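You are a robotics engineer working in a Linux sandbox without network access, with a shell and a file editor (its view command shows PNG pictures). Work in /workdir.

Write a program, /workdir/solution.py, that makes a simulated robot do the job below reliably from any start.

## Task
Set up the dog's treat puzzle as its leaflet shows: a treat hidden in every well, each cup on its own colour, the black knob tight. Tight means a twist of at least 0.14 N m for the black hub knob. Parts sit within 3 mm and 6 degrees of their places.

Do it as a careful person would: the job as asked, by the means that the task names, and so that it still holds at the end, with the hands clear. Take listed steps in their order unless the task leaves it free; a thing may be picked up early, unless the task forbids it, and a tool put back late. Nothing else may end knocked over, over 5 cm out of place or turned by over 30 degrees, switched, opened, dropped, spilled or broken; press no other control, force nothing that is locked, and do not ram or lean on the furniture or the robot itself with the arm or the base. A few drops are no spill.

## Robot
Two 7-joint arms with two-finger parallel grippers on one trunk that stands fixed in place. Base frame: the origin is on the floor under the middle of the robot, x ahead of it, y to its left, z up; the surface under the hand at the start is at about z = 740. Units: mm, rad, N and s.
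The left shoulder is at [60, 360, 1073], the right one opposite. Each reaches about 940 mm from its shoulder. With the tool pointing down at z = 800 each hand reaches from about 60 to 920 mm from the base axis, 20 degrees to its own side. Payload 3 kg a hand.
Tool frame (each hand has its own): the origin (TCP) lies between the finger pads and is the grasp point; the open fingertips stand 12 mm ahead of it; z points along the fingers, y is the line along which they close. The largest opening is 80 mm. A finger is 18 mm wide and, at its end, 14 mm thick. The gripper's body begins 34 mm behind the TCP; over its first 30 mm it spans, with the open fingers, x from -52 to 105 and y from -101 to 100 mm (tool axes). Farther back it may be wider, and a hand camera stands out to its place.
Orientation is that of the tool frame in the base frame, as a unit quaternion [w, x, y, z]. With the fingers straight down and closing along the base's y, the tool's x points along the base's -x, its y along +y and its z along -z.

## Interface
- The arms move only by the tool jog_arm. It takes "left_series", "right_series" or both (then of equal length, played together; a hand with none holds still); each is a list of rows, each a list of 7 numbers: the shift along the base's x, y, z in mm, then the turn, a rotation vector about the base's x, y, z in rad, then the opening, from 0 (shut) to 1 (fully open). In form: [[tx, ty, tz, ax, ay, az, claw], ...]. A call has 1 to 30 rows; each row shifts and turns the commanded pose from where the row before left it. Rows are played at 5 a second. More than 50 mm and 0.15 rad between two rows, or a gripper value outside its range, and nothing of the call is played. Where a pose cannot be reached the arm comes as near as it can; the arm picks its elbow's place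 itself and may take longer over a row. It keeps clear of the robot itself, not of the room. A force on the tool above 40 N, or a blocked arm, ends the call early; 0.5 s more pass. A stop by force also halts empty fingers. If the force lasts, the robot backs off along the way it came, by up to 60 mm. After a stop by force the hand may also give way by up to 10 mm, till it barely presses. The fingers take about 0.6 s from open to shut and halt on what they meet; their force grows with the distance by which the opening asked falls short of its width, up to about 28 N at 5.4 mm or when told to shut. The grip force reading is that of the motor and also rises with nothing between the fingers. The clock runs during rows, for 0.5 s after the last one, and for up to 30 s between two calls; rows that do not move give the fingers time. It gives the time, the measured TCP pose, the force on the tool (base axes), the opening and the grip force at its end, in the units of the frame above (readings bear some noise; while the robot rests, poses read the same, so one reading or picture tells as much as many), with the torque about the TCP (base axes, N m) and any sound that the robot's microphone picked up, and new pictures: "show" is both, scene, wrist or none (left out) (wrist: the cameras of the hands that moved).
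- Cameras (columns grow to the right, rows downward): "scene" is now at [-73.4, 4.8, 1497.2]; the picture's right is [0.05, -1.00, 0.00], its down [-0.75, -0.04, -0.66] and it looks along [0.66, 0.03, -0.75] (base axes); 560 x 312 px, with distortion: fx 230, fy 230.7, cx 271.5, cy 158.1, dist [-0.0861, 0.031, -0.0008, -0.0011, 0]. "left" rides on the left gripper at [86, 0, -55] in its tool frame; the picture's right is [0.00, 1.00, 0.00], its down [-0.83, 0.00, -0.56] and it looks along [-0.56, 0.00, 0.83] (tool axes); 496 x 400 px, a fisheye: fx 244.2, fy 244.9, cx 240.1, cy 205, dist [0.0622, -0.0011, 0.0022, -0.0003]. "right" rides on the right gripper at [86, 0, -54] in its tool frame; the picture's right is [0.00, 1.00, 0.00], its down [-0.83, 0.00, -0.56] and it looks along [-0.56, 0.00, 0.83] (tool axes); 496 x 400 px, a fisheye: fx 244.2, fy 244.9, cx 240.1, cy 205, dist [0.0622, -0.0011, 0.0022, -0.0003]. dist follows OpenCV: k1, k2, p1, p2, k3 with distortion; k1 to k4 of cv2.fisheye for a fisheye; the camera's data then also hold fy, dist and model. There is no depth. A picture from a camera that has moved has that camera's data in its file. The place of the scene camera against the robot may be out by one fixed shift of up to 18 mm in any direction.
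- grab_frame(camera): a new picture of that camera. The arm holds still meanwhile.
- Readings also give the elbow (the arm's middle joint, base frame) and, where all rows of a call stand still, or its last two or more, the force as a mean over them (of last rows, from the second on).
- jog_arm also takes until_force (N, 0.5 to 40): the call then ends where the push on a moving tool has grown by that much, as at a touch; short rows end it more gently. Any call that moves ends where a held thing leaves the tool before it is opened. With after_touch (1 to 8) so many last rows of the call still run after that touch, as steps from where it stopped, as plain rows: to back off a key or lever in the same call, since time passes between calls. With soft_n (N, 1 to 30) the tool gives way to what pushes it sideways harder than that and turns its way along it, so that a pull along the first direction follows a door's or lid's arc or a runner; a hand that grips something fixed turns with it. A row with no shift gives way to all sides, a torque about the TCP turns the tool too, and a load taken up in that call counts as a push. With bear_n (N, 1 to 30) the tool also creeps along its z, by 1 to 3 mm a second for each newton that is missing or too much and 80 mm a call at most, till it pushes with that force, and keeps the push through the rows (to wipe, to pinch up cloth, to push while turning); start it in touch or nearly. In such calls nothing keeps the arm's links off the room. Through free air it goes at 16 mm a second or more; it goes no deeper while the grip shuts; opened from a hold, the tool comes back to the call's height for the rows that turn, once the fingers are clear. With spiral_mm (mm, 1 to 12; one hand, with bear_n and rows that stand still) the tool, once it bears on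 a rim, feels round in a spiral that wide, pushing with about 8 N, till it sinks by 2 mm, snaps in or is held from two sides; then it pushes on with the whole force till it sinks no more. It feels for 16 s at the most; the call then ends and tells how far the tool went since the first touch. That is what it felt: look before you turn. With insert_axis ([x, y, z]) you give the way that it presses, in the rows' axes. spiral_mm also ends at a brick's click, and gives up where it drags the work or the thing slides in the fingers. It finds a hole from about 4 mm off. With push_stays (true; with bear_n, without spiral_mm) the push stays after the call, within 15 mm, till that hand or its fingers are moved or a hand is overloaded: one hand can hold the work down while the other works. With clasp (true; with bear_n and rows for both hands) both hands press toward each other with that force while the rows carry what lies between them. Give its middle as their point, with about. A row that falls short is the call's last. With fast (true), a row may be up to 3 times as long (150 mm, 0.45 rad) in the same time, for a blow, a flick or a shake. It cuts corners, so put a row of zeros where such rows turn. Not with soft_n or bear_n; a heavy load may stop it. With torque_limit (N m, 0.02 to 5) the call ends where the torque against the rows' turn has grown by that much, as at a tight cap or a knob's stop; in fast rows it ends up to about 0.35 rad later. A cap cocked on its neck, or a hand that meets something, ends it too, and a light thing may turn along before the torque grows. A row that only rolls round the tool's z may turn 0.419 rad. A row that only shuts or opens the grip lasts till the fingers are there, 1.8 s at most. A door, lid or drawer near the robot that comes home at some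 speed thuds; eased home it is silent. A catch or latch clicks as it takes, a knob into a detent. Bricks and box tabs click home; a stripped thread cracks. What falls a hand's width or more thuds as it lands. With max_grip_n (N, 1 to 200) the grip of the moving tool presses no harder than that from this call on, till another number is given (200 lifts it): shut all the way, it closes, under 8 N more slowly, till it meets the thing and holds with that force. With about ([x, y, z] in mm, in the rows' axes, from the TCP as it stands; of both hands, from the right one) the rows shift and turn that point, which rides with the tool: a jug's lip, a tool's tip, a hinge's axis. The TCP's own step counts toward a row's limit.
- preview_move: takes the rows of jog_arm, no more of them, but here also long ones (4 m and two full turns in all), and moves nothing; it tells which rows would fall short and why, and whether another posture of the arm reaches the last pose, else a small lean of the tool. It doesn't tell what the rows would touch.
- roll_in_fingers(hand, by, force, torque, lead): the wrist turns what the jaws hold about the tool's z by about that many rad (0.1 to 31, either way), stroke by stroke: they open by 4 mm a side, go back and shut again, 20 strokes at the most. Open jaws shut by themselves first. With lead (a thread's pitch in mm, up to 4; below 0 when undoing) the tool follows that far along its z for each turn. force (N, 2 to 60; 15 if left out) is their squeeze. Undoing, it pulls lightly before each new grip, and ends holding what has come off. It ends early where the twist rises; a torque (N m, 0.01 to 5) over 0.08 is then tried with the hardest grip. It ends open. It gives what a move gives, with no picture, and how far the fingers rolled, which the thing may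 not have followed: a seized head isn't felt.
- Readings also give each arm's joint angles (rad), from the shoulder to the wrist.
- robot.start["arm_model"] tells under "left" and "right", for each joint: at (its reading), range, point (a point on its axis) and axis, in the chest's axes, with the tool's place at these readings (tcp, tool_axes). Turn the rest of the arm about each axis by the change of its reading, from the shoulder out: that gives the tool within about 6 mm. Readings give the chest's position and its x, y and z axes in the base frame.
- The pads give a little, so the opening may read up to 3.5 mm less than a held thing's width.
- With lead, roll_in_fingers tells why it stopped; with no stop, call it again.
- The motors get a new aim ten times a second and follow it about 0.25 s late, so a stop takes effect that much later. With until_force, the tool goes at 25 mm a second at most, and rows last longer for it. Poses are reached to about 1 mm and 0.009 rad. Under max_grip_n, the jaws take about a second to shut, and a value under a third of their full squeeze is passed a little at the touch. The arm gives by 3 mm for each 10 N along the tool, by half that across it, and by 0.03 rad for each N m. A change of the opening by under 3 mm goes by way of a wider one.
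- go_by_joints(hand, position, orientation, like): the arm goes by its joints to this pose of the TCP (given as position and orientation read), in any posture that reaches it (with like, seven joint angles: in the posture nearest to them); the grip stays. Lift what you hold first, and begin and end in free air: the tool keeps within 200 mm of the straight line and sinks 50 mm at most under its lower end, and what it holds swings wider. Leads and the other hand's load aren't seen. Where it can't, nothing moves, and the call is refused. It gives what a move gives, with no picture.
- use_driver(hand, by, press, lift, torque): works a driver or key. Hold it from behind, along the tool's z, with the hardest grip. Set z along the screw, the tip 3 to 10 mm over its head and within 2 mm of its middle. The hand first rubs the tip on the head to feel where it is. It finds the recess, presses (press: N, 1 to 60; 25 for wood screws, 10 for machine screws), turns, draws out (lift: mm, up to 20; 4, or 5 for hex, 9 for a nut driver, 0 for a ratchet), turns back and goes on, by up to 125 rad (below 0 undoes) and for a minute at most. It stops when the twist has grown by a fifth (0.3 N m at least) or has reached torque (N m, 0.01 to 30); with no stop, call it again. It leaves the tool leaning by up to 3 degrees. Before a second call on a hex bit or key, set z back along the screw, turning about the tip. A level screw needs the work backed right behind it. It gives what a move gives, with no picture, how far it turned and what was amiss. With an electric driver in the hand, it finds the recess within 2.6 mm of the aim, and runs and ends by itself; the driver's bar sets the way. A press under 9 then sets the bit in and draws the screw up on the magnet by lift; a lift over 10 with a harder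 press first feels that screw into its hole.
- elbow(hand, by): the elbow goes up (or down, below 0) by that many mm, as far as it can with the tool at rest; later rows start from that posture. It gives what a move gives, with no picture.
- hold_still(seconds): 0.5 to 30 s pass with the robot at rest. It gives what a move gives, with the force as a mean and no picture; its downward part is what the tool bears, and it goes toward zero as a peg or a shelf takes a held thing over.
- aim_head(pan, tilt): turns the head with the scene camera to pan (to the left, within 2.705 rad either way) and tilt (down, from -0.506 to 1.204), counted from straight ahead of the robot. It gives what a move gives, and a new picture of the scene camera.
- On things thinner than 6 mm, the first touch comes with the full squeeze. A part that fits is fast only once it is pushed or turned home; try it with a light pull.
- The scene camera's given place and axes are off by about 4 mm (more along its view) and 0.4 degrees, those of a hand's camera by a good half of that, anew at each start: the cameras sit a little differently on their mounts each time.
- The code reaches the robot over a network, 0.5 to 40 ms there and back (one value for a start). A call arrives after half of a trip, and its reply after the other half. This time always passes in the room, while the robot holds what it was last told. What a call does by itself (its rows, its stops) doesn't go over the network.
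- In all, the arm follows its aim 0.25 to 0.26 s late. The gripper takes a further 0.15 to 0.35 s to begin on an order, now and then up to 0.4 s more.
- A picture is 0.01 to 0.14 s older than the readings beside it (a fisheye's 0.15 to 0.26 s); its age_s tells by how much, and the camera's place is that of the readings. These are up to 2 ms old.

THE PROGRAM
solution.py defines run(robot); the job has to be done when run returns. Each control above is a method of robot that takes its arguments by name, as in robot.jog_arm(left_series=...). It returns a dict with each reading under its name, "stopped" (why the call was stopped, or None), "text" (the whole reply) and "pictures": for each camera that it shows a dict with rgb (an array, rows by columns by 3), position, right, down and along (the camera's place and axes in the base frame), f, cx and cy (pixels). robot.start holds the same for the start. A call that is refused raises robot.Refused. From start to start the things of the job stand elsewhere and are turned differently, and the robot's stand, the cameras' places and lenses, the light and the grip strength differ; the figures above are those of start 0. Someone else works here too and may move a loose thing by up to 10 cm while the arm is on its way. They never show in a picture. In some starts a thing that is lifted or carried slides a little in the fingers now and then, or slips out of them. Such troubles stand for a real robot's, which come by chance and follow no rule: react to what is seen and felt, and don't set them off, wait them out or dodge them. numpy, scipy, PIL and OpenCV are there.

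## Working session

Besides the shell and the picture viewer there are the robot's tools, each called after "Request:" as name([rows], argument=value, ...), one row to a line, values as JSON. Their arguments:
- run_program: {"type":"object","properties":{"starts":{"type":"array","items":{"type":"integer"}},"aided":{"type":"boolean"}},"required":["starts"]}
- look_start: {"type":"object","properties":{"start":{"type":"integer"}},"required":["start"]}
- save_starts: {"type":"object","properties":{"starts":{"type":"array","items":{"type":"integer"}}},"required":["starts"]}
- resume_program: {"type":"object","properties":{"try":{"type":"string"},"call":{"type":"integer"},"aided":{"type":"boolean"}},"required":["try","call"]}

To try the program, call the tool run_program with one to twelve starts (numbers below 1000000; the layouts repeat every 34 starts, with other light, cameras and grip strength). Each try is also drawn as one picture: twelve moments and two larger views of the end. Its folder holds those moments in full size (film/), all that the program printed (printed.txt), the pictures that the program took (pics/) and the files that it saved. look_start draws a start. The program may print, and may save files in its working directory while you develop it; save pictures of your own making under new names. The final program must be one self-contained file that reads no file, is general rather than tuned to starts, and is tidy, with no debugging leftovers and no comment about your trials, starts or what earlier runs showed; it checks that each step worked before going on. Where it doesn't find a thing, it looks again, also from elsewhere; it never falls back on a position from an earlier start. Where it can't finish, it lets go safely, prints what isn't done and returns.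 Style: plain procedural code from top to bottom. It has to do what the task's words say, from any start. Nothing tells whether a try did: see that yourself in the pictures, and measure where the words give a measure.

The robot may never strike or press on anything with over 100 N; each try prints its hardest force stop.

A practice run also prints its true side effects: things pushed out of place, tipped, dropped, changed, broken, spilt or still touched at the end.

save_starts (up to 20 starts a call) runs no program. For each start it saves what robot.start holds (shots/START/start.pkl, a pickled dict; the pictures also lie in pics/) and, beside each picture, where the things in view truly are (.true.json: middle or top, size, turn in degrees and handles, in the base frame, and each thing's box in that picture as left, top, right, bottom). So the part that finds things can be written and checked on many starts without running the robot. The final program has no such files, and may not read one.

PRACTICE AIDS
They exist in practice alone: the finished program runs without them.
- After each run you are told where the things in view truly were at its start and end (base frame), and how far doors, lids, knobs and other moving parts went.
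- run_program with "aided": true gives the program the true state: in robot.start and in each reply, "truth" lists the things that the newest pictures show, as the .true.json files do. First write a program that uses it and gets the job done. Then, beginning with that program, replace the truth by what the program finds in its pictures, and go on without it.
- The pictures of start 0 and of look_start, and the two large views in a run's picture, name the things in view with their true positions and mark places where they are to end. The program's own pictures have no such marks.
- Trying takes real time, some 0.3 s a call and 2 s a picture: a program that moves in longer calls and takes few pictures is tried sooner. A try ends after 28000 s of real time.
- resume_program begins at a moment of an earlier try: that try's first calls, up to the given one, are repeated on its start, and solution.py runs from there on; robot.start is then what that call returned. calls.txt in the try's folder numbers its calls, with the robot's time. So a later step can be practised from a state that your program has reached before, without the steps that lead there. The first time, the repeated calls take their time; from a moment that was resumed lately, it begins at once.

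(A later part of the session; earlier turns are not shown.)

```bash
cd /workdir; cat src/e_find.py src/f_survey.py
```

```text
# ---------------------------------------------------------------- finding the parts

AREA = dict(treat=(130, 1800), cover=(600, 9000), peg=(170, 2800), wheel=(3000, 22000), knob=(250, 2800),
            green=(600, 6000), yellow=(600, 6000), red=(600, 6000))  # of a part's patch in a picture, in mm2
ORIENTED = 'cover', 'wheel'
FIXED = 1e-4


def in_view(picture, point, radius):
    """Whether a ball lies wholly in the free part of a picture."""
    ring = point + radius * grid([-0.7, 0.7], [-0.7, 0.7], [0]) @ picture['pose'][1].T
    at = np.round(project(picture, np.vstack([ring, point]))).astype(int)
    inside = np.all(at >= 0) and np.all(at < picture['free'].shape[::-1])
    return bool(inside and picture['free'][at[:, 1], at[:, 0]].all())


def spots(picture, kind):
    """The rough places of the patches in a picture that may be loose parts of this kind."""
    alike = solids_of([part for part in S['parts'] if part['place'] and part['kind'] == kind])
    alike += [(leaflet()[0][0], block((0, 315), (-211, 211), [0]))]
    if kind == 'peg':
        alike += [(S['base'], piece) for piece in RAILS + [POST]]
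    if kind == 'knob':
        alike += [(S['base'], lathe([(13, 0)], *at)) for at in WELLS]
    mask = ((cue(picture, kind) > 0.5) & picture['free'] & ~silhouette(picture, alike, 2)).astype(np.uint8)
    mask = cv2.morphologyEx(cv2.morphologyEx(mask, cv2.MORPH_CLOSE, np.ones((3, 3))), cv2.MORPH_OPEN, np.ones((4, 4)))
    _, _, stats, middles = cv2.connectedComponentsWithStats(mask)
    found = []
    for area, middle in zip(stats[1:, 4], middles[1:]):
        for level in (0, BOARD_Z, TABLE_Z):
            point = hit(picture, middle, S['bench'][0][2] + level + HEIGHT[kind] / 2)
            if floor_at(point) > S['bench'][0][2] + level - 4:
                break
        area = area * (norm(point - picture['pose'][0]) / picture['f']) ** 2
        on_table = gap(point[None] - 100 * Z, boxed([(S['bench'], TABLE)])) < 12
        if on_table and AREA[kind][0] < area < AREA[kind][1]:
            found.append(point)
    return found


def attitudes(kind):
    """Ways in which a part may stand, and ways in which it may lean or lie."""
    standing = [turn(Z * yaw * DEG) for yaw in ((0, 45, 90, 135) if kind in ORIENTED else (0,))]
    tilts = dict(treat=(45, 90), peg=(88,), wheel=(180,), cover=(110, 180)).get(kind, (35, 90, 180))
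    fallen = [turn(Z * way * np.pi / 3) @ turn(Y * tilt * DEG) for tilt in tilts
              for way in range(3 if tilt == 180 or (kind, tilt) == ('treat', 90) else 6)]
    return standing, fallen


def stand(kind, pictures, point, R):
    """Fit a part that stands upright on whatever is under it."""
    spin = 0.5 if kind in ORIENTED else FIXED
    for reaches in ((9, 6, 4), (3, 2, 2)):
        point = np.array([*point[:2], floor_at(point) + HEIGHT[kind] / 2])
        (point, R), shares, _ = fit(pictures, MARKS[kind], (point, R), [10, 10, 0.5, FIXED, FIXED, spin], reaches)
    return (point, R), shares


def doubt(kind, pose):
    """How unlikely it is that a part rests like this."""
    points, tilt = corners_of(kind, pose), tilt_of(pose) / DEG
    level = np.ptp(floor_at(pose[0] + 1.2 * (points - pose[0]))) == 0
    leaning = abs(wrap(tilt, 90)) > 9
    return (0.03 + 0.02 * max(0, abs(gap(points, boxed(ground()))) - 1.5) + 0.1 * (level and leaning)
            + 0.07 * (tilt < 7) + 0.08 * (tilt > 120 and kind != 'treat'))


def tidied(kind, pose):
    """A round part's pose with its y level; a treat with its top up or, if it lies, away from the board."""
    if kind in ORIENTED:
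        return pose
    up = pose[1][:, 2]
    if kind == 'treat':
        up = up * np.sign(up[2] if abs(up[2]) > 0.25 else up @ X * (pose[0] - S['bench'][0]) @ X + 1e-9)
    way = np.arctan2(up[1], up[0]) if up[2] < 0.999 else 0
    return pose[0], turn(Z * way) @ turn(Y * np.arccos(np.clip(up[2], -1, 1)))


def measure(kind, pictures, point):
    """The pose of a part near a point, and for each picture the share of its outline that fits."""
    standing, fallen = attitudes(kind)
    pose, shares = max((stand(kind, pictures, point, R) for R in standing), key=lambda found: found[1].mean())
    if shares.mean() < (0.9 if len(pictures) > 1 else 0.7):
        def merit(found):
            return found[1].mean() - doubt(kind, found[0])

        free = [10, 10, 10 if len(pictures) > 1 else 3] + [0.4] * 3
        starts = [pose] + [(point, R) for R in standing + fallen]
        tries = sorted((fit(pictures, MARKS[kind], start, free, (9, 6, 4, 3)) for start in starts), key=merit)
        best = max((fit(pictures, MARKS[kind], found[0], free, (3, 2, 2)) for found in tries[-3:]), key=merit)
        if merit(best) > shares.mean():
            pose, shares = best[:2]
    return tidied(kind, pose), shares


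def filled(marks, pictures, pose):
    """The share of a part's patch in the pictures that has the part's colour."""
    (colour, shape, _), shares = marks[0], []
    for picture in pictures:
        patch = silhouette(picture, [(pose, piece) for piece in shape]) & picture['free']
        patch &= ~picture.get('hidden', ~patch)
        shares.append(cue(picture, colour)[patch].sum() / max(patch.sum(), 1))
    return np.mean(shares)


def crossing(pictures, points):
    """The point nearest to the lines from each picture's camera through its point."""
    A, b = 0.01 * np.eye(3), 0.01 * np.mean(points, 0)
    for picture, point in zip(pictures, points):
        ray = (point - picture['pose'][0]) / norm(point - picture['pose'][0])
        across = np.eye(3) - np.outer(ray, ray)
        A, b = A + across, b + across @ point
    return np.linalg.solve(A, b)


def find_parts(pictures, middle, radius, kinds):
    """The loose parts that the pictures show within radius of middle, the best fitting first."""
    found = []
    for kind in kinds:
        seen = [(k, point) for k, picture in enumerate(pictures) for point in spots(picture, kind)
                if norm((point - middle)[:2]) < radius and in_view(picture, point, WIDTH[kind] / 2)]
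        while seen:
            group = {}
            for k, point in sorted(seen, key=lambda entry: norm(entry[1] - seen[0][1])):
                if k not in group and norm(point - seen[0][1]) < 8 + 0.7 * WIDTH[kind]:
                    group[k] = point
            seen = [(k, point) for k, point in seen if group.get(k) is not point]
            point = crossing([pictures[k] for k in group], list(group.values()))
            views = [view for k, view in enumerate(pictures) if k in group or in_view(view, point, WIDTH[kind])]
            views = sorted(views, key=lambda picture: norm(picture['pose'][0] - point))[:3]
            pose, shares = measure(kind, views, point)
            afloat, fill = gap(corners_of(kind, pose), boxed(ground())), filled(MARKS[kind], views, pose)
            if shares.mean() > 0.45 and fill > 0.45 and afloat > -9:
                found.append(dict(kind=kind, pose=shifted(pose, -Z * afloat * (abs(afloat) < 4)), place=None,
                                  score=shares.mean() + fill + 0.1 * min(len(views), 2),
                                  sure=len(views) > 1 and shares.min() > 0.45))
    parts = []
    for part in sorted(found, key=lambda part: -part['score']):
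        if gap(part['pose'][0][None], boxed(solids_of(parts) + leaflet())) > 5:
            parts.append(part)
    return parts


# ---------------------------------------------------------------- the base and the survey

# Views of the base: the wrist's turn in degrees, the tool's lean, the distance, where in the picture.
BASE_VIEWS = ((45, 0, 260, 0.45), (100, 0, 190, 0.6), (20, 0.4, 210, 0.4), (-20, 0, 180, 0.5), (-80, 0, 190, 0.6),
              (-130, 0.3, 200, 0.5))
# Places over a hand's half of the table, for the first survey and for the next.
TABLE_VIEWS = ((30, 200), (-140, 200), (-310, 200)), ((-20, 310), (-30, 70), (-220, 50), (-240, 310))


def base_from_above(picture):
    """The rough pose of the base: the blue patch of its size on a map of the deck's plane."""
    cell, corner = 3, np.array([250, -600, S['deck']])
    cells = corner + cell * np.stack([*np.mgrid[:270, :400], np.zeros((270, 400))], -1)
    if picture['model'] == 'fisheye':
        pixels = project(dict(picture, pose=given_pose(picture)), cells)
    else:
        lens = np.array([[picture['f'], 0, picture['cx']], [0, picture['fy'], picture['cy']], [0, 0, 1]])
        q = to_local(given_pose(picture), cells).reshape(-1, 3)
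        pixels = cv2.projectPoints(q, np.zeros(3), np.zeros(3), lens, np.array(picture['dist']))[0].reshape(270, 400, 2)
    rgb = cv2.remap(picture['rgb'], pixels.astype(np.float32), None, cv2.INTER_LINEAR).astype(float) + 8
    blue = (rgb[..., 2] > 1.6 * rgb[..., 0]) & (rgb[..., 1] > rgb[..., 0]) & (rgb[..., 2] > 1.15 * rgb[..., 1])
    blue = cv2.morphologyEx(blue.astype(np.uint8), cv2.MORPH_OPEN, np.ones((2, 2)))
    blue = cv2.morphologyEx(blue, cv2.MORPH_CLOSE, np.ones((7, 7)))
    for contour in cv2.findContours(blue, cv2.RETR_EXTERNAL, cv2.CHAIN_APPROX_SIMPLE)[0]:
        middle, sides, angle = cv2.minAreaRect(contour[:, 0, ::-1].astype(np.float32) * cell)
        if abs(min(sides) - 205) < 30 and abs(max(sides) - 252) < 30:
            return corner + [*middle, 0], turn(Z * wrap(angle * DEG, np.pi / 2))
    return None


def find_base(pictures):
    """The rough pose of the base, from these pictures or else from new ones of the head's camera."""
    for pose in filter(None, map(base_from_above, pictures)):
        return pose
    if S['working']:
        park(S['working'])
    for pan, tilt in ((0, 0.85), (0.3, 0.7), (-0.3, 0.7), (0, 1.1), (0, 0.55)):
        pose = base_from_above(S['robot'].aim_head(pan=pan, tilt=tilt)['pictures']['scene'])
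        if pose:
            return pose
    raise Stuck('the base is not to be seen')


def views_of_base(hand):
    poses = [view_pose(hand, S['base'][0], span, wrist * SIDE[hand] * DEG, lean, (-aim, 0, 1))
             for wrist, lean, span, aim in BASE_VIEWS]
    return [picture for picture in (look_from(hand, pose) for pose in poses) if picture]


def views_of_table(hand):
    """Pictures of a hand's half of the table, from other places than at the last survey."""
    corner, pictures = to_world(S['bench'], [170, 330 * SIDE[hand], -20]), []
    for _ in range(2):
        pictures += filter(None, [look_at(hand, corner, pictures, 230 - 30 * (S['surveys'] % 3))])
    for x, y in TABLE_VIEWS[S['surveys'] % 2]:
        pictures += filter(None, [look_from(hand, (to_world(S['bench'], [x, y * SIDE[hand], 200]), DOWN))])
    return pictures


def fit_mount(pictures, height_spread):
    """Fit the base's pose and a camera's mounting together. Returns the mounting's correction."""
    spread = [20, 20, height_spread, FIXED, FIXED, 0.1]
    rough = fit(pictures, BASE_MARKS, S['base'], spread, (12, 8, 5))[0]
    pose, shares, mount = fit(pictures, BASE_MARKS, rough, spread, (8, 5, 3, 2, 2), mount_spread=[3] * 3 + [0.006] * 3)
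    if len(pictures) < 3 or np.percentile(shares, 25) < 0.5:
        raise Stuck("the base's outline doesn't fit the pictures")
    S['base'] = pose
    if norm(pose[0] - S['bench'][0]) < 28:
        S['bench'] = pose
    return mount


def touch_deck(hand):
    """The height of the deck, felt with shut fingers on a bare spot."""
    spot = to_world(S['base'], [-35, 45 * SIDE[hand], 22]), S['base'][1] @ DOWN
    touched = travel(hand, spot, 0) and not nudge(hand, -16 * Z, 0.8, until_force=2)
    height = tool(hand)[0][2] - 12.4
    nudge(hand, 20 * Z)
    if not touched or abs(height - S['base'][0][2]) > 3.5:
        raise Stuck('the deck is not where the pictures show it')
    return height


def ring_of(colour, pictures):
    """Where on the base the ring of this colour is."""
    def share(at):
        top = to_world(S['base'], lathe([(16, 6)], *at)[0])
        return sum(cv2.remap(cue(picture, colour), project(picture, top)[None].astype(np.float32), None, 1).sum()
                   for picture in pictures)

    return max(RING_WELLS, key=share)


def calibrate():
    """Measure the base, its rings and the mounting of both hand cameras. Returns pictures of the whole table."""
    hands = sorted(HANDS, key=lambda hand: SIDE[hand] * S['base'][0][1])
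    S['working'], of_base, of_table, mounts = hands[1], {}, {}, {}
    for hand in hands:
        of_base[hand] = views_of_base(hand)
        fit_mount(of_base[hand], 8)
        of_table[hand] = views_of_table(hand)
    S['deck'] = touch_deck(hands[1])
    S['base'] = np.array([*S['base'][0][:2], S['deck']]), S['base'][1]
    for hand in hands:
        mounts[hand] = fit_mount(of_base[hand] + of_table[hand][-3:-1], FIXED)
        for picture in of_base[hand] + of_table[hand]:
            picture['pose'] = compose(picture['pose'], mounts[hand])
    rings = {colour: ring_of(colour, of_base['left'] + of_base['right']) for colour in CUPS}
    if len(set(rings.values())) < len(CUPS):
        raise Stuck("the rings' colours can't be told apart")
    S.update(mount=mounts, rings=rings)
    return of_table['left'] + of_table['right']


def get_bearings():
    """Find the base, calibrate on it and find the parts."""
    S['bench'] = S['base'] = find_base([S['reading']['pictures'][name] for name in ('left', 'right', 'scene')])
    for tries_left in (2, 1, 0):
        try:
            return update(calibrate(), S['bench'][0], np.inf)
        except Stuck:
            if not tries_left:
                raise
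            S['base'] = find_base([])


def move_base(pose):
    """Note the base's new pose; the parts that are set go with it."""
    for part in S['parts']:
        if part['place']:
            part['pose'] = compose(pose, compose(inverse(S['base']), part['pose']))
    S['base'] = pose


def follow_base(pictures, reaches=(5, 3, 2, 2), least=0.5):
    """Correct the pose of the base, which stands loose. Returns whether it is about where it was."""
    views = []
    for picture in pictures:
        held = S['held'][picture['hand']]
        things = S['parts'] + ([dict(kind=held[0], pose=compose(picture['tool'], held[1]))] if held else [])
        views.append(dict(picture, hidden=silhouette(picture, solids_of(things), 3)))
    pose, shares, _ = fit(views, BASE_MARKS, S['base'], [reaches[0]] * 2 + [FIXED] * 3 + [reaches[0] / 200], reaches)
    fits = len(pictures) > 0 and shares.mean() > least
    if fits:
        move_base(pose)
    return fits


def locate_base(hand):
    """Find the base afresh, wherever it has been moved."""
    pictures = two_views(hand, S['base'][0], 240)
    if not follow_base(pictures, (12, 8, 5, 3, 2, 2)):
        move_base(find_base(pictures))
        if not follow_base(two_views(hand, S['base'][0], 240), (16, 12, 8, 5, 3, 2, 2), 0.4):
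            raise Stuck("the base's outline doesn't fit the pictures")


def loose(kind):
    return [part for part in S['parts'] if part['kind'] == kind and not part['place']]


def wanted(kind):
    """How many parts of a kind are not yet set."""
    return COUNT[kind] - sum(1 for part in S['parts'] if part['kind'] == kind and part['place'])


def forget(part):
    S['parts'] = [other for other in S['parts'] if other is not part]


def update(pictures, middle, radius):
    """Bring what is known of the loose parts round a point up to date."""
    found = find_parts(pictures, middle, radius, [kind for kind in SHAPE if wanted(kind)])
    taken = boxed(solids_of(found) + leaflet())
    for part in [part for part in S['parts'] if not part['place']]:
        at = part['pose'][0]
        views = [picture for picture in pictures if in_view(picture, at, WIDTH[part['kind']] / 2)
                 and norm(picture['pose'][0] - at) < 400]
        if gap(at[None], taken) < 5 or len(views) > 1 and filled(MARKS[part['kind']], views, part['pose']) < 0.2:
            forget(part)
    for part in found:
        if len(loose(part['kind'])) < wanted(part['kind']) or part['score'] > 1.65:
            S['parts'].append(part)


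def survey():
    """Look over the whole table again."""
    S['surveys'] += 1
    hands = sorted(HANDS, key=lambda hand: hand != S['working'])
    update([picture for hand in hands for picture in views_of_table(hand)], S['bench'][0], np.inf)


def nearest_hand(point):
    """The hand to look at a point with."""
    return min(HANDS, key=lambda hand: norm(point - shoulder(hand)) - 100 * (hand == S['working']))


def two_views(hand, point, span=170):
    pictures = []
    for _ in range(2):
        pictures += filter(None, [look_at(hand, point, pictures, span)])
    return pictures


def inspect(hand, part):
    """Measure a part and its neighbours from two sides. Returns the part as it is now, and the pictures."""
    point, pictures = part['pose'][0], two_views(hand, part['pose'][0])
    for _ in range(3):
        update(pictures[-2:], point, 125)
        there = [other for other in loose(part['kind']) if norm(other['pose'][0] - point) < 20]
        if not there:
            return None, pictures
        if there[0] is not part and there[0].get('sure'):
            return there[0], pictures[-2:]
        pictures += filter(None, [look_at(hand, point, pictures)])
    forget(there[0])
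    return None, pictures
```

```bash
cd /workdir; cat src/g_plan.py src/h_handle.py
```

```text
# ---------------------------------------------------------------- planning grips

# For each kind: the height on its axis at which the pads hold it; the most that the tool may be pitched against it
# when it is set in, and the slant from which it rights itself (degrees); the heights above its place at which it
# may be let go; how far above its place it can first touch.
HANDLING = dict(treat=(6, 30, 30, (10.5, 12, 14, 16.5, 18.5, 20.5, 23, 25), 23), cover=(5, 30, 8, [0], 7),
                peg=(11.5, 60, 0, (0, 3, 6), 16), wheel=(4, 30, 8, [0], 32), knob=(1, 0, 15, [0], 4),
                **dict.fromkeys(CUPS, (5, 45, 10, (0, 3), 7)))
PADS_AT, PITCH, SLANT, LET_GO, ENTRY = ({kind: row[k] for kind, row in HANDLING.items()} for k in range(5))
SPINS = np.arange(24) * 15 * DEG


def way_in(R):
    """The direction in which the open fingers come down past a part."""
    way = R[:, 1] * R[2, 1] - Z
    return way / norm(way)


def grip_width(kind, hold):
    """The width of a part along the line on which the fingers close."""
    return round(np.ptp(to_world(hold, SHAPE[kind][min(1, len(SHAPE[kind]) - 1)][0])[:, 1]))


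def strain(hand, pose):
    """How awkward a pose is for the arm."""
    spare, wrist = spare_reach(hand, pose), wrist_turn(hand, pose)
    if spare < 4 or abs(wrist) > WRIST_RANGE or pose[1][2, 2] > -0.45:
        return np.inf
    return 0.12 * wrist ** 2 + np.arccos(min(1, -pose[1][2, 2])) + 0.03 * max(0, 30 - spare)


def surroundings(without=None):
    """What the fingers may come close to, and what they must keep well off."""
    others = [part for part in S['parts'] if part is not without]
    return boxed(ground()), boxed(solids_of(others) + leaflet() + [(S['bench'], SIDE_WALL)])


def crowding(pose, opening, around):
    """How tight it is for the hand on its way down to a pose: 0 with room to spare, inf if it would touch."""
    fingers, body = np.split(to_world(pose, hand_points(opening)), [len(finger_points(opening))])
    if gap(fingers, around[0]) < 1.3 or gap(body, around[0]) < 6:
        return np.inf
    room = 12
    for back in (0, 20, 45, 75):
        shift = way_in(pose[1]) * back
        room = min(room, gap(fingers - shift, around[1]), gap(body - shift, around[1]) - 4)
        if room < 3:
            return np.inf
    return 0.08 * (12 - room)


def cheapest(options, extra, enough):
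    """The least cost and its result; options begin with a cost, extra(option) gives a further cost and a result."""
    found = [(np.inf, None)]
    for option in sorted(options, key=lambda option: option[0]):
        if option[0] >= min(cost for cost, _ in found) - 0.05 or len(found) > enough:
            break
        cost, result = extra(option)
        if cost < np.inf:
            found.append((option[0] + cost, result))
    return min(found, key=lambda entry: entry[0])


def resting(kind, point, R):
    """The pose in which a part, turned like this, touches the ground under a point."""
    return np.array([*point[:2], floor_at(point) - corners_of(kind, (np.zeros(3), R))[:, 2].min()]), R


def best_release(hand, kind, hold, goal, slants, around):
    """The cost of the best way to set a held part down at goal, and the part's pose as it is let go.

    On a spare spot the part may be let go at one of the slants (degrees); for its own place, slants is None.
    """
    if slants:
        poses = [resting(kind, goal[0], turn(Z * spin) @ turn(hold[1][1] * slant * DEG))
                 for spin in SPINS for slant in slants]
    else:
        poses = [(goal[0], goal[1] @ turn(Z * spin)) for spin in ((0, np.pi) if kind in ORIENTED else SPINS)]
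    options = [(strain(hand, compose(pose, inverse(hold))) + 4 * tilt_of(compose(inverse(goal), pose)), pose)
               for pose in poses]
    heights = [0] if slants else LET_GO[kind]

    def extra(option):
        for height in heights:
            pose = shifted(option[1], Z * height)
            cost = crowding(compose(pose, inverse(hold)), grip_width(kind, hold) + 10, around)
            if cost < np.inf:
                return cost + 0.15 * (height - heights[0]), pose
        return np.inf, None

    return cheapest(options, extra, 12)


def grips(part, most_pitch, skews):
    """Ways to grip a part: a cost, the tool's pose, and the part's pose in the tool once the fingers have shut.

    The tool may be spun about the part's axis and pitched about the line on which the fingers close. It may also be
    skew to the part, which then turns into line as the fingers shut.
    """
    kind, pose = part['kind'], part['pose']
    lying = tilt_of(pose) > 60 * DEG
    point = to_world(pose, Z * PADS_AT[kind] * (kind == 'peg' or not lying))
    for spin in SPINS[::6] if kind == 'cover' else SPINS:
        for pitch in [pitch for pitch in np.arange(-150, 151, 7.5) if abs(pitch) <= most_pitch]:
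            R = pose[1] @ turn(Z * spin) @ DOWN @ turn(Y * pitch * DEG)
            if R[2, 2] > -0.45 or abs(R[2, 1]) > (0.3 if lying else 0.62):
                continue
            way = way_in(R)
            depth = 6 * R[:, 2] @ way + 9 * abs(R[:, 0] @ way)
            for lift, aside in ((0, 0), (0, 3), (0, -3), (2.5, 0), (5, 0)):
                offset = -6 * R[:, 2] - lift * way + aside * np.cross(way, R[:, 1])
                cost = 1.5 * (abs(pitch) * DEG + (kind == 'cover') * np.sin(spin) ** 2) + 0.25 * lift + 0.1 * abs(aside)
                for skew in skews if depth - lift > 5 else ():
                    askew = turn(np.cross(pose[1][:, 2], R[:, 1]) * skew * DEG * (2 if lying else 1))
                    yield (cost + 5 * abs(skew) * DEG, (point + askew @ offset, askew @ R),
                           compose(inverse((point + offset, R)), pose))


def alike(plan, hand, grip):
    """Whether a grip is much the same as that of a plan."""
    offset, R = compose(inverse(grip), plan['grip'])
    return hand == plan['hand'] and norm(offset) < 15 and norm(turn_vector(R)) < 0.3


def best_grip(part, most_pitch, skews, around, barred, sequel):
    """The plan of the best grip, or None; sequel(hand, hold) gives the cost of what follows, and where that is."""
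    kind, own, sequels = part['kind'], boxed(solids_of([part])), {}

    def extra(option):
        _, hand, grip, hold = option
        key = hand, *np.round(hold[0]), *np.round(hold[1][:, 2], 2), *np.round(hold[1][1] * (kind in ORIENTED), 2)
        if sequels.get(key, [0])[0] == np.inf or any(alike(plan, hand, grip) for plan in barred):
            return np.inf, None
        for slack in (18, 10):
            opening = min(80, grip_width(kind, hold) + slack)
            cost = crowding(grip, opening, around) + 0.05 * (18 - slack)
            if cost < np.inf and gap(to_world(grip, hand_points(opening)), own) > 1.3:
                if key not in sequels:
                    sequels[key] = sequel(hand, hold)
                further, relay = sequels[key]
                return cost + further, dict(hand=hand, grip=grip, hold=hold, opening=opening, relay=relay)
        return np.inf, None

    return cheapest([(cost + strain(hand, grip) + 0.25 * (hand != S['working']), hand, grip, hold)
                     for cost, grip, hold in grips(part, most_pitch, skews) for hand in HANDS], extra, 30)[1]


def direct_plan(part, goal, around, barred=()):
    """A plan that takes a part straight to its place."""
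    return best_grip(part, PITCH[part['kind']], [0], around, barred,
                     lambda hand, hold: (best_release(hand, part['kind'], hold, goal, None, around)[0], None))


def bare_points(kind, start, goal, around):
    """Level points on the table or the board with room for a part, the nearest to its way first."""
    beside = boxed([(S['base'], BODY)] + [(S['bench'], piece) for piece in HOLDERS])
    ring = lathe([(max(WIDTH[kind], np.ptp(SHAPE[kind][0][0][:, 0])) / 2 + 14, 0)])[0]
    found = []
    for point in to_world(S['bench'], grid([-320, -280, -240, -160, -90, -20], np.arange(-320, 321, 40), [0])):
        point = resting(kind, point, np.eye(3))[0]
        room = min(gap(point + ring, beside), gap(point + ring, around[1]))
        if np.ptp(floor_at(point + ring)) == 0 and floor_at(point) < S['base'][0][2] and room > 15:
            found.append((norm(point - start) + norm(point - goal[0]) - 5 * room, point))
    return [point for _, point in sorted(found, key=lambda entry: entry[0])][:30]


def upright_spots(kind, points, goal, around):
    """A few poses in which a part may stand on these points, to be taken from there straight to its place."""
    poses = (resting(kind, point, np.eye(3)) for point in points)
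    return list(islice((pose for pose in poses if direct_plan(dict(kind=kind, pose=pose), goal, around)), 4))


def best_relay(hand, kind, hold, spots, slants, around):
    """The cost of putting a held part down on the best of the spots, and that spot with the slants."""
    def extra(option):
        return best_release(hand, kind, hold, option[1], slants, around)[0], (option[1], slants)

    return cheapest([(0.15 * k, spot) for k, spot in enumerate(spots)], extra, 2)


def upright_slants(kind):
    return sorted({SLANT[kind] * share for share in (-1, -0.5, 0, 0.5, 1)})


def relay_plan(part, spots, slants, skews, around, barred=()):
    """A plan that takes a part to one of the spots."""
    return best_grip(part, 150, skews, around, barred,
                     lambda hand, hold: best_relay(hand, part['kind'], hold, spots, slants, around))


def make_plan(part, goal, barred=()):
    """Hand, grip and opening for a part, and where to put it down if it must be gripped anew; or None.

    A part goes straight to its place if it can. Else it is first stood on a spare spot; one that lies where it can't
    be raised is first laid where it can.
    """
    kind, around = part['kind'], surroundings(part)
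    plan = direct_plan(part, goal, around, barred)
    if plan:
        return plan
    points = bare_points(kind, part['pose'][0], goal, around)
    spots, slants = upright_spots(kind, points, goal, around), upright_slants(kind)
    plan = relay_plan(part, spots, slants, [0], around, barred)
    if not plan and tilt_of(part['pose']) > 60 * DEG:
        laid = (dict(kind=kind, pose=resting(kind, point, turn(Z * way * DEG) @ turn(Y * np.pi / 2)))
                for point in points[:8] for way in (180, 120, 240))
        good = (one['pose'] for one in laid
                if direct_plan(one, goal, around) or relay_plan(one, spots, slants, [0], around))
        plan = relay_plan(part, list(islice(good, 3)), [-90, 90], [0, -6, 6], around, barred)
    return plan or relay_plan(part, spots, slants, [-12, -6, 6, 12], around, barred)


# ---------------------------------------------------------------- picking up and setting down

def settle(hand, pose, tolerance=0.6):
    """Correct the last bit of the tool's error. Returns whether it touched nothing."""
    for _ in range(5):
        here = tool(hand)
        if norm(pose[0] - here[0]) < tolerance:
            break
        nearer = here[0] + 0.8 * (pose[0] - here[0]), turn(0.6 * turn_vector(pose[1] @ here[1].T)) @ here[1]
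        if not play(hand, [here, nearer], rest=1, until_force=4):
            return False
    return True


def holding(hand):
    return S['reading'][hand + '_grip_width'] > 0.5 * grip_width(*S['held'][hand])


def let_go(hand):
    """Open the fingers a little and draw them up from the part."""
    set_opening(hand, min(80, S['reading'][hand + '_grip_width'] + 12))
    S['held'][hand] = None
    nudge(hand, -45 * way_in(tool(hand)[1]), 12)


def still_there(hand, part, pictures):
    """The part's pose, made finer with a picture from just over it; None if it has been moved."""
    marks, pictures = MARKS[part['kind']], pictures + [look(hand)]
    spread = [2, 2, 0.5, FIXED, FIXED, 0.03 if part['kind'] in ORIENTED else FIXED]
    pose, shares, _ = fit(pictures, marks, part['pose'], spread, (4, 3, 2))
    there = shares[-1] > 0.3 and filled(marks, pictures[-1:], pose) > 0.4 and norm(pose[0] - part['pose'][0]) < 4
    return pose if there else None


def pick(part, plan, pictures):
    """Grip a part as planned and lift it. Returns whether the hand holds it."""
    hand, kind, way = plan['hand'], part['kind'], way_in(plan['grip'][1])
    if not travel(hand, shifted(plan['grip'], -way * (HEIGHT[kind] / 2 + 28)), plan['opening']):
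        return False
    pose = still_there(hand, part, pictures)
    if pose is None:
        return False
    grip = compose(pose, compose(inverse(part['pose']), plan['grip']))
    over = shifted(grip, -way * (HEIGHT[kind] / 2 + 11 - PADS_AT[kind]))
    if move(hand, over, 5, until_force=4) and settle(hand, over, 1) and move(hand, grip, 3, until_force=3):
        settle(hand, grip, 0.8)
    if norm(tool(hand)[0] - grip[0]) < 3:
        miss = to_local(grip, tool(hand)[0]) * [1, 0, 1]
        width = set_opening(hand, 0)
        if -7 < width - grip_width(kind, plan['hold']) < 3:
            S['held'][hand] = kind, shifted(plan['hold'], -miss)
            if nudge(hand, 20 * Z, 4, until_force=8) or not holding(hand):
                forget(part)
                return True
            S['held'][hand] = None
    set_opening(hand, plan['opening'])
    nudge(hand, -45 * way, 12)
    return False


def check_hold(picture):
    """Measure how the part sits in the fingers, in which it may have slid."""
    hand = picture['hand']
    kind, hold = S['held'][hand]
    pose, axes = compose(picture['tool'], hold), picture['tool'][1]
    kept, shares, _ = fit([picture], MARKS[kind], pose, [0.6, 0.6, 0.6, 0.01, 0.02, 0.01], (3, 2, 2), axes)
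    tries = [fit([picture], MARKS[kind], shifted(pose, -Z * sag), [1.5, 0.6, 5, 0.01, 0.1, 0.01], (9, 6, 4, 2, 2), axes)
             for sag in (0, 5, 10)]
    slid, better, _ = max(tries, key=lambda found: found[1][0])
    S['held'][hand] = kind, compose(inverse(picture['tool']), slid if better[0] > shares[0] + 0.12 else kept)


def look_for_lost(hand):
    """Look round for a part that has slipped out of the fingers."""
    under = tool(hand)[0]
    under[2] = floor_at(under)
    S['held'][hand] = None
    update(two_views(hand, under, 230), under, 220)


def carry(hand, release):
    """Carry the held part to over its pose of release. Returns whether it got there."""
    over = raised(compose(release, inverse(S['held'][hand][1])), moving_points(hand), 47)
    return holding(hand) and travel(hand, over) and holding(hand)


def height_over(hand, release):
    return (compose(tool(hand), S['held'][hand][1])[0] - release[0])[2]


def lower(hand, release, entry, force):
    """Lower the held part to its pose of release, gently from where it can first touch. Returns how high it stays."""
    over = shifted(compose(release, inverse(S['held'][hand][1])), Z * (entry + 4))
    if move(hand, over, 5, until_force=5) and settle(hand, over):
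        nudge(hand, -Z * (height_over(hand, release) + 1.5), 1.5, until_force=force)
    return height_over(hand, release)


def insert(hand, release, entry):
    """Lower the held part into its place, feeling for it if it meets a rim. Returns whether it is in."""
    high = lower(hand, release, entry, 4)
    if high > 2.5 and holding(hand):
        high = lower(hand, release, high - 1, 4)
    if high > 2.5 and holding(hand):
        play(hand, [tool(hand)], rest=3, bear_n=5, spiral_mm=2.5, insert_axis=[0, 0, -1])
    return holding(hand) and height_over(hand, release) < 2.5


def put_aside(hand, spot, slants):
    """Put the held part down on a spare spot."""
    kind, hold = S['held'][hand]
    release = best_release(hand, kind, hold, spot, slants, surroundings())[1]
    if release and carry(hand, release):
        check_hold(look(hand))
        lower(hand, release, 2, 2)
        if not S['reading']['stopped']:
            nudge(hand, -10 * Z, 1, until_force=2)
        if holding(hand):
            let_go(hand)
            S['parts'].append(dict(kind=kind, pose=spot, place=None))


def put_away(hand, goal):
    """Put down a held part that can't be set in as it is held."""
    kind, hold = S['held'][hand]
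    around = surroundings()
    spots = upright_spots(kind, bare_points(kind, tool(hand)[0], goal, around), goal, around)
    relay = (best_relay(hand, kind, hold, spots, upright_slants(kind), around)[1]
             or best_relay(hand, kind, hold, spots, [-90, -45, 45, 90], around)[1])
    if relay:
        put_aside(hand, *relay)


def set_in(hand, place):
    """Bring the held part to its place on the base, without letting go. Returns whether it is there."""
    kind = S['held'][hand][0]
    for attempt in range(3):
        goal = on_base(place)
        release = best_release(hand, kind, S['held'][hand][1], goal, None, surroundings())[1]
        if release is None or not carry(hand, release):
            break
        release = compose(inverse(goal), release)
        picture = look(hand)
        check_hold(picture)
        if attempt or not follow_base([picture]):
            locate_base(hand)
            if not carry(hand, compose(on_base(place), release)):
                break
        if insert(hand, compose(on_base(place), release), max(0, ENTRY[kind] - release[0][2])):
            return True
    return False
```

```bash
cd /workdir; cat src/i_steps.py src/z_dev.py lg.sh rl.py devlib.py
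```

```text
# ---------------------------------------------------------------- the leaflet's steps

PLACES = dict(treat=[(*at, -9) for at in WELLS], cover=[(50, y, 15) for y in (TRACK_Y, -TRACK_Y)],
              peg=[(*at, 6) for at in PEG_HOLES], wheel=[(0, 0, 10)], knob=[(0, 0, 30)])
SET_DOWN = dict(cover=-100 * X, knob=7 * Z)  # from its place, where a part is set down to be slid or screwed home
SEATED = dict(MARKS, treat=[('treat', [lathe([(10, 6.5)])], 1)], peg=[('grey', SHAPE['peg'][1:], 1)])  # what shows
KNOB_TORQUE = 0.2


def open_places(kind):
    """The places on the base that still want a part of this kind."""
    places = [(*S['rings'][kind], 17)] if kind in CUPS else PLACES[kind]
    return [place for place in places if place not in [part['place'] for part in S['parts']]]


def choose(kind, goal):
    """The loose part to take next and the hand for it: one that can go straight to its place if there is one."""
    parts = sorted(loose(kind), key=lambda part: norm(part['pose'][0] - goal[0]))
    for planner in (lambda part: direct_plan(part, goal, surroundings(part)), lambda part: make_plan(part, goal)):
        for part in parts:
            plan = planner(part)
            if plan:
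                return part, plan['hand']
    return parts[0], nearest_hand(parts[0]['pose'][0])


def fetch(kind, goal, barred):
    """Pick up a loose part, by another grip than those that have failed. Returns the plan if a hand holds it."""
    part, hand = choose(kind, goal)
    part, pictures = inspect(hand, part)
    while part:
        plan = make_plan(part, goal, barred)
        if not plan:
            barred.clear()
            break
        if can_follow(plan['hand'], route(plan['hand'], plan['grip'])):
            if pick(part, plan, pictures):
                return plan
            part = None
        barred.append(plan)
    return None


def bring(kind, place, barred):
    """Try once to bring a part to this place. Returns the hand that still holds it there, if any."""
    plan = fetch(kind, on_base(place), barred)
    if not plan:
        return None
    hand = plan['hand']
    if plan['relay']:
        put_aside(hand, *plan['relay'])
    elif set_in(hand, place):
        return hand
    if S['held'][hand] and holding(hand):
        barred.append(plan)
        put_away(hand, on_base(place))
    if S['held'][hand] and holding(hand):
        raise Stuck(f'there is no spot to put the {NAME[kind]} down')
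    if S['held'][hand]:
        look_for_lost(hand)
    return None


def slide_home(hand, place):
    """Push a cover from behind its handle, with shut fingers, along its track to the stop."""
    def behind(x, aside, height=28):
        return on_base((x - 20.5, place[1] + aside, height))[0], S['base'][1] @ DOWN

    x = place[0] + SET_DOWN['cover'][0]
    travel(hand, behind(x - 10, 0, 58), 0)
    for aside in (0, 4, -4):
        if move(hand, behind(x - 10, aside), 5, until_force=3) and settle(hand, behind(x - 10, aside)):
            if x > place[0] - 8 or move(hand, behind(place[0] - 8, aside), 5, until_force=3):
                nudge(hand, S['base'][1] @ X * 12, 0.8, until_force=2)
        x = to_local(S['base'], tool(hand)[0])[0] + 20.5
        nudge(hand, S['base'][1] @ X * -6)
        if x > place[0] - 2:
            break


def screw_home(hand):
    """Turn the knob on till it is tight. Returns whether it got tight."""
    for _ in range(6):
        S['reading'] = S['robot'].roll_in_fingers(hand=hand, by=31, force=20, torque=KNOB_TORQUE, lead=1.2)
        tight = 'rose to the torque' in S['reading']['text']
        if tight or 'hold nothing' in S['reading']['text']:
            break
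    S['held'][hand] = None
    set_opening(hand, WIDTH['knob'] + 16)
    nudge(hand, 40 * Z, 12)
    return tight


def turn_wheel(wheel, yaw):
    """Take one fin of the wheel between the fingers and lead it back from this yaw."""
    def at_fin(yaw, side, way):
        R = wheel['pose'][1] @ turn(Z * yaw)
        return wheel['pose'][0] + R @ [0, 38.5 * side, 11], R @ turn(Z * way * np.pi / 2) @ DOWN

    around, options = surroundings(wheel), []
    for hand in HANDS:
        for fin in ((1, 1), (1, -1), (-1, 1), (-1, -1)):
            poses = [at_fin(yaw * share, *fin) for share in (1, 0.67, 0.33, 0)]
            options.append((sum(strain(hand, pose) + crowding(pose, 22, around) for pose in poses), hand, poses))
    cost, hand, poses = min(options, key=lambda option: option[0] + (option[1] != S['working']))
    if cost < np.inf and travel(hand, shifted(poses[0], 40 * Z), 22):
        if move(hand, poses[0], 4, until_force=3) and play(hand, path_through(hand, poses[1:], 3), until_force=4):
            settle(hand, poses[-1])
            set_opening(hand, 9)
            set_opening(hand, 22)
        nudge(hand, 40 * Z, 12)


def offset_of(part, pictures):
    """The pose of a set part against its place, as the pictures show it; None if they show no such part there."""
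    kind, goal = part['kind'], part['pose']
    above = solids_of([other for other in S['parts'] if other['place'] and other['place'][2] > part['place'][2]])
    above += [(S['base'], rail) for rail in RAILS if kind in ('treat', 'cover', 'peg')]
    views = [dict(picture, hidden=silhouette(picture, above, 2)) for picture in pictures]
    spread = [4, 4, 4, 0.05, 0.05, 0.4 if kind in ORIENTED else FIXED]
    starts = attitudes(kind)[0] if kind == 'wheel' else [np.eye(3)]
    pose, shares, _ = max((fit(views, SEATED[kind], (goal[0], goal[1] @ R), spread, (7, 5, 3, 2, 2)) for R in starts),
                          key=lambda found: found[1].mean())
    if len(views) > 1 and shares.mean() > 0.33 and filled(SEATED[kind], views, pose) > 0.42:
        return compose(inverse(goal), pose)
    return None


def check(kind, place):
    """Look whether a part sits in this place and note it as set if so. A wheel that stands turned is put right."""
    part, pictures = dict(kind=kind, pose=on_base(place), place=place), []
    S['parts'].append(part)
    for _ in range(3):
        hand = nearest_hand(part['pose'][0])
        for _ in range(1 if pictures else 2):
            pictures += filter(None, [look_at(hand, part['pose'][0], pictures, 150)])
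        if not follow_base(pictures[-2:]):
            before = part['pose'][0]
            locate_base(hand)
            if norm(part['pose'][0] - before) > 2:
                pictures = two_views(hand, part['pose'][0], 150)
        offset = offset_of(part, pictures[-2:])
        if offset and np.abs(offset[0]).max() < (4.5 if kind == 'treat' else 2.5) and tilt_of(offset) < 5 * DEG:
            yaw = wrap(lean_and_yaw(offset[1])[1], np.pi)
            if kind != 'wheel' or abs(yaw) < 3 * DEG:
                return True
            turn_wheel(part, yaw)
            pictures = []
    forget(part)
    update(pictures[-2:], part['pose'][0], 125)
    return False


def search(kind):
    """Look for parts that have gone missing: over the table, and in the places into which they may have fallen."""
    for _ in range(4):
        survey()
        for place in open_places(kind):
            if len(loose(kind)) < wanted(kind):
                check(kind, place)
        if loose(kind) or not wanted(kind):
            return
    raise Stuck(f'no {NAME[kind]} is to be found')


def set_all(kind):
    """Do one step of the leaflet: fill every place for this kind of part."""
    barred, missed = [], 0
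    for _ in range(10 + 3 * wanted(kind)):
        if wanted(kind) - len(loose(kind)) > missed or wanted(kind) and not loose(kind):
            search(kind)
        missed = max(0, wanted(kind) - len(loose(kind)))
        if not wanted(kind):
            return
        place = open_places(kind)[0]
        hand = bring(kind, np.add(place, SET_DOWN.get(kind, 0)), barred)
        if not hand:
            continue
        if kind == 'knob':
            S['tight'] = screw_home(hand)
        else:
            let_go(hand)
        if kind == 'cover':
            slide_home(hand, place)
        check(kind, place)
    if wanted(kind):
        raise Stuck(f"a {NAME[kind]} couldn't be brought to its place")


def check_again():
    """Look once more at the parts that a later step may have disturbed."""
    for part in [part for part in S['parts'] if part['place'] and part['kind'] in ('wheel', *CUPS)]:
        forget(part)
        check(part['kind'], part['place'])


def clear_hands():
    """Put down what is still held, and take the hands out of the way."""
    for hand in HANDS:
        if S['held'][hand]:
            nudge(hand, Z * (S['deck'] + TABLE_Z + 12 - tool(hand)[0][2]), 3, until_force=3)
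            let_go(hand)
    if S['working']:
        park(S['working'])


def run(robot):
    S.update(robot=robot, reading=robot.start, working=None, parts=[], surveys=0, wood={}, tight=False,
             deck=TABLE_HEIGHT - TABLE_Z, opening=dict.fromkeys(HANDS, 80), held=dict.fromkeys(HANDS),
             mount=dict.fromkeys(HANDS, (np.zeros(3), np.eye(3))))
    try:
        get_bearings()
        for kind in SHAPE:
            set_all(kind)
        check_again()
        for kind in SHAPE:
            set_all(kind)
    except (Stuck, robot.Refused) as trouble:
        print(f'Stopped: {trouble}.')
    clear_hands()
    undone = [f'{wanted(kind)} x {NAME[kind]} not in place' for kind in SHAPE if wanted(kind)]
    undone += [] if S['tight'] else ['the knob not tight']
    print('Not done: ' + ', '.join(undone) + '.' if undone else 'The puzzle is set up.')


# ================= development only
import pickle, time, traceback
np.set_printoptions(precision=1, suppress=True, linewidth=200)
_F = open('log.txt', 'w'); _PICS = []; _D = dict(depth=0, calls=0, truth=None, t=0)
def log(*a):
    _F.write(f"{_D['t']:6.1f} #{_D['calls']} " + ' ' * _D['depth'] + ' '.join(map(str, a)) + '\n'); _F.flush()
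def _kind(name):
    w = name.split(); return w[0] if w[-1] == 'cup' else w[-1]
def _rel(p): return np.asarray(p) - (S['bench'][0] if 'bench' in S else 0)
def _true(kind, p):
    T = [t for t in _D['truth'] or [] if kind in t['name'] and 'centre' in t]
    if not T: return ''
    t = min(T, key=lambda t: norm(np.array(t['centre']) - p))
    return f"err{p - np.array(t['centre'])} t{t['tilt']} y{t['yaw']}"
def _show(v):
    if isinstance(v, tuple) and len(v) == 2 and isinstance(v[1], np.ndarray) and v[1].shape == (3, 3):
        R = v[1] @ DOWN if v[1][2, 2] < -0.3 else v[1]; l, y = lean_and_yaw(R)
        return f"({_rel(v[0]) if norm(v[0]) > 400 else v[0]} l{norm(l) / DEG:.0f} y{y / DEG:.1f})"
        if 'rgb' in v: return 'pic'
        if 'kind' in v: return f"{v['kind']}{_show(v['pose'])} s{v.get('score', 0):.2f} {_true(v['kind'], v['pose'][0])}"
        return '{' + ' '.join(f'{k}:{_show(x)}' for k, x in v.items()) + '}'
    if isinstance(v, (list, tuple)): return '[' + ' '.join(map(_show, v)) + ']'
    if isinstance(v, float): return f'{v:.1f}'
    return str(v)
class _Robot:
    def __init__(self, robot): self.robot = robot; self.start = robot.start; self.Refused = robot.Refused
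    def __getattr__(self, name):
        def call(**kw):
            _D['calls'] += 1
            try: r = getattr(self.robot, name)(**kw)
            except self.Refused as e: log('REFUSED', name, e); raise
            _D['t'] = r.get('time', _D['t'])
            if r.get('truth'): _D['truth'] = r['truth']['things'] if isinstance(r['truth'], dict) else r['truth']
            known = ('time', 'left_', 'right_', 'chest', 'head', 'left j', 'right j')
            text = ' / '.join(l for l in r['text'].split('\n') if not l.startswith(known))
            h = kw.get('hand') or ('left' if 'left_series' in kw else 'right')
            if name == 'preview_move':
                if 'fall short' in text: log('PREVIEW', text[:300])
            elif name != 'grab_frame' and (r.get('stopped') or name != 'jog_arm' or 'bear_n' in kw or 'sound' in text or 'short' in text):
                if 'changed by as much' in text: text = 'TOUCH ' + text.split('as the tool got')[-1]
                log('>', name, {k: v for k, v in kw.items() if 'series' not in k}, _rel(r[h + '_position']), 'F', r[h + '_ft_force'], 'T', r[h + '_wrist_torque'], 'w', r[h + '_grip_width'], '|', r.get('stopped') and 'STOP', text[:420])
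            return r
        return call
def _wrap(name, after=None, before=False):
    f = globals()[name]
    def g(*a, **k):
        if before: log(name, *([before(*a)] if callable(before) else [_show(x) for x in a]))
        _D['depth'] += 1
        try: r = f(*a, **k)
        finally: _D['depth'] -= 1
        note = after(r, *a, **k) if after else _show(r)
        if note is not None: log(name, '->', note)
        return r
    globals()[name] = g
def _pic(r, hand):
    _PICS.append(dict(call=_D['calls'], truth=_D['truth'], base=S['base'], bench=S['bench'], held=S['held'][hand], mount=S['mount'][hand], wood=dict(S['wood']),
                      parts=[dict(p) for p in S['parts']], **{k: v for k, v in r.items() if k not in ('rgb', 'free', 'colour', 'light', 'cues')}))
_fit = fit
def fit(*a, **k):
    r = _fit(*a, **k); _D.setdefault('shares', []).append(r[1]); del _D['shares'][:-4]; return r
def _q(n=1): return ' '.join(str(np.round(q * 100).astype(int)) for q in _D['shares'][-n:])
_wrap('look', _pic)
_wrap('fit_mount', lambda r, p, s: f"{S['base'][0]} yaw {lean_and_yaw(S['base'][1])[1] / DEG:.2f} mount {r[0]} {turn_vector(r[1]) / DEG} {_q()}")
_wrap('touch_deck'); _wrap('survey', before=True); _wrap('look_for_lost', before=True); _wrap('put_away', before=True); _wrap('put_aside', lambda *a: None, before=True)
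_wrap('update', lambda r, p, m, radius: '\n        '.join([''] + [_show(q) for q in S['parts'] if not q['place']]) if radius > 200 else None)
_wrap('inspect', lambda r, h, p: h + ' ' + (_show(r[0]) if r[0] else 'GONE ' + _show(p)))
_wrap('make_plan', lambda r, *a: r and f"{r['hand']} {_show(r['grip'])} o{r['opening']} {_show(r['relay'])}" or 'NONE')
_wrap('still_there', lambda r, h, p, _: f"{r[0] - p['pose'][0]} {_true(p['kind'], r[0])} {_q()} fill{_D.get('fill', 0):.2f}" if r else 'MOVED ' + _q())
_wrap('pick', lambda r, p, plan, _: f"{r} w{S['reading'][plan['hand'] + '_grip_width']} {_show(S['held'][plan['hand']])}")
_wrap('check_hold', lambda r, p: f"{_show(S['held'][p['hand']][1])} pitch{np.arcsin(S['held'][p['hand']][1][1][0, 2]) / DEG:.1f} {_true(S['held'][p['hand']][0], compose(p['tool'], S['held'][p['hand']][1])[0])} {_q(4)}")
_wrap('follow_base', lambda r, p, *a: f"{r} {S['base'][0]} y{lean_and_yaw(S['base'][1])[1] / DEG:.2f} {_q()}")
_wrap('settle', lambda r, h, p, *a: f"{r} {tool(h)[0] - p[0]}" if not r or norm(tool(h)[0] - p[0]) > 1.2 else None)
_wrap('lower', lambda r, h, rel, *a: f"{r:.1f} {_show(rel)} xy{(compose(tool(h), S['held'][h][1])[0] - rel[0])[:2]}")
_wrap('travel', lambda r, h, e, *a: None if r else f"FAILED {h} {_show(e)} {_show(tool(h))} {S['reading'][h + '_joint angles']}")
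_wrap('offset_of', lambda r, p, _: f"{p['kind']} {r and _show(r)} {_q()} fill{_D.get('fill', 0):.2f} goal-true {_true(p['kind'], p['pose'][0])}")
_wrap('filled', lambda r, *a: _D.update(fill=r))
_wrap('bring', lambda *a: None, before=lambda k, p, b: f"{k} {p} barred {len(b)}")
_wrap('check', lambda r, k, p: None if r else f'NOT SET {k} {p}')
_wrap('insert', lambda r, *a: None if r else 'INSERT FAILED')
for _n in ('locate_base', 'search', 'clear_hands', 'check_again'): _wrap(_n, lambda *a: None, before=True)
_wrap('turn_wheel', lambda *a: None, before=lambda w, y: f'{y / DEG:.1f}')
_wrap('ring_of', lambda r, c, p: f'{c} {r}'); _wrap('screw_home')
_run = run
def run(robot):
    t0 = time.time()
    try: _run(_Robot(robot))
    except Exception: log(traceback.format_exc()); print(traceback.format_exc()[-600:])
    log('real', time.time() - t0, 'cpu', time.process_time()); pickle.dump(_PICS, open('log.pkl', 'wb'))
#!/bin/bash
# lg.sh run [from [to]] : log lines by call number
awk -v a=${2:-0} -v b=${3:-99999} '{ if (match($2,/^#[0-9]+$/)) n=substr($2,2)+0; if (n>=a && n<=b) print }' runs/$1/log.txt | grep -v '^        [a-z]' | sed -E "s/ F \[[^]]*\] T \[[^]]*\]//; s/jog_arm //; s/\{'until_force': ([0-9]+)\}/uf\1/; s/ +/ /g; s/\| STOP TOUCH/TOUCH/; s/^ *[0-9.]+ //" | cut -c1-${W:-170}
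from t5 import *
from PIL import Image
def load(run):
    L={}
    F=sorted((f for f in glob.glob(f'runs/{run}/pics/*.png') if '/000_' not in f and 'scene' not in f),key=lambda f:int(f.split('/')[-1].split('_')[0]))
    for p,f in zip(pickle.load(open(f'runs/{run}/log.pkl','rb')),F):
        p['file']=f; L[p['call']]=p
    return L
def pic(p):
    q=dict(p); q['rgb']=np.array(Image.open(p['file']).convert('RGB')); s.S.update(base=p['base'],bench=p['bench'],wood=dict(p['wood']),parts=[dict(x) for x in p['parts']],held={p['hand']:p['held']})
    return s.prepare(q)
def before(L,call,n): return [pic(L[c]) for c in sorted(c for c in L if c<=call)[-n:]]
def show(p,marks,pose,size=300,z=2):
    c=s.project(p,pose[0]); A=np.array([[z,0,size/2-c[0]*z],[0,z,size/2-c[1]*z]],float)
    im=cv2.warpAffine(p['rgb'],A,(size,size),flags=cv2.INTER_CUBIC)
    for k,sh,sg in marks:
        _,px,nn=s.outline(p,pose,sh,p.get('hidden'))
        if not len(px): continue
        o,w=s.edges(p,k,px,nn*sg,2)
        for q,a,b in zip(px,o,w): cv2.circle(im,tuple(int(v) for v in (q*z+A[:,2]).round()),1,(0,255,0) if b>.6 and abs(a)<1.2 else (255,0,255) if b>.6 else (0,200,255),-1)
    return im
import numpy as np, cv2, json, pickle, glob, sys
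def source(extra=()):
    return ''.join(open(f).read() for f in sorted(glob.glob('/workdir/src/[a-y]_*.py'))+list(extra))
def loadsol():
    import types
    m=types.ModuleType('sol'); open('/tmp/sol_dev.py','w').write(source()); exec(compile(source(),'/tmp/sol_dev.py','exec'),m.__dict__); return m
if __name__=='__main__':
    open('/workdir/solution.py','w').write(source(sys.argv[1:]))
```

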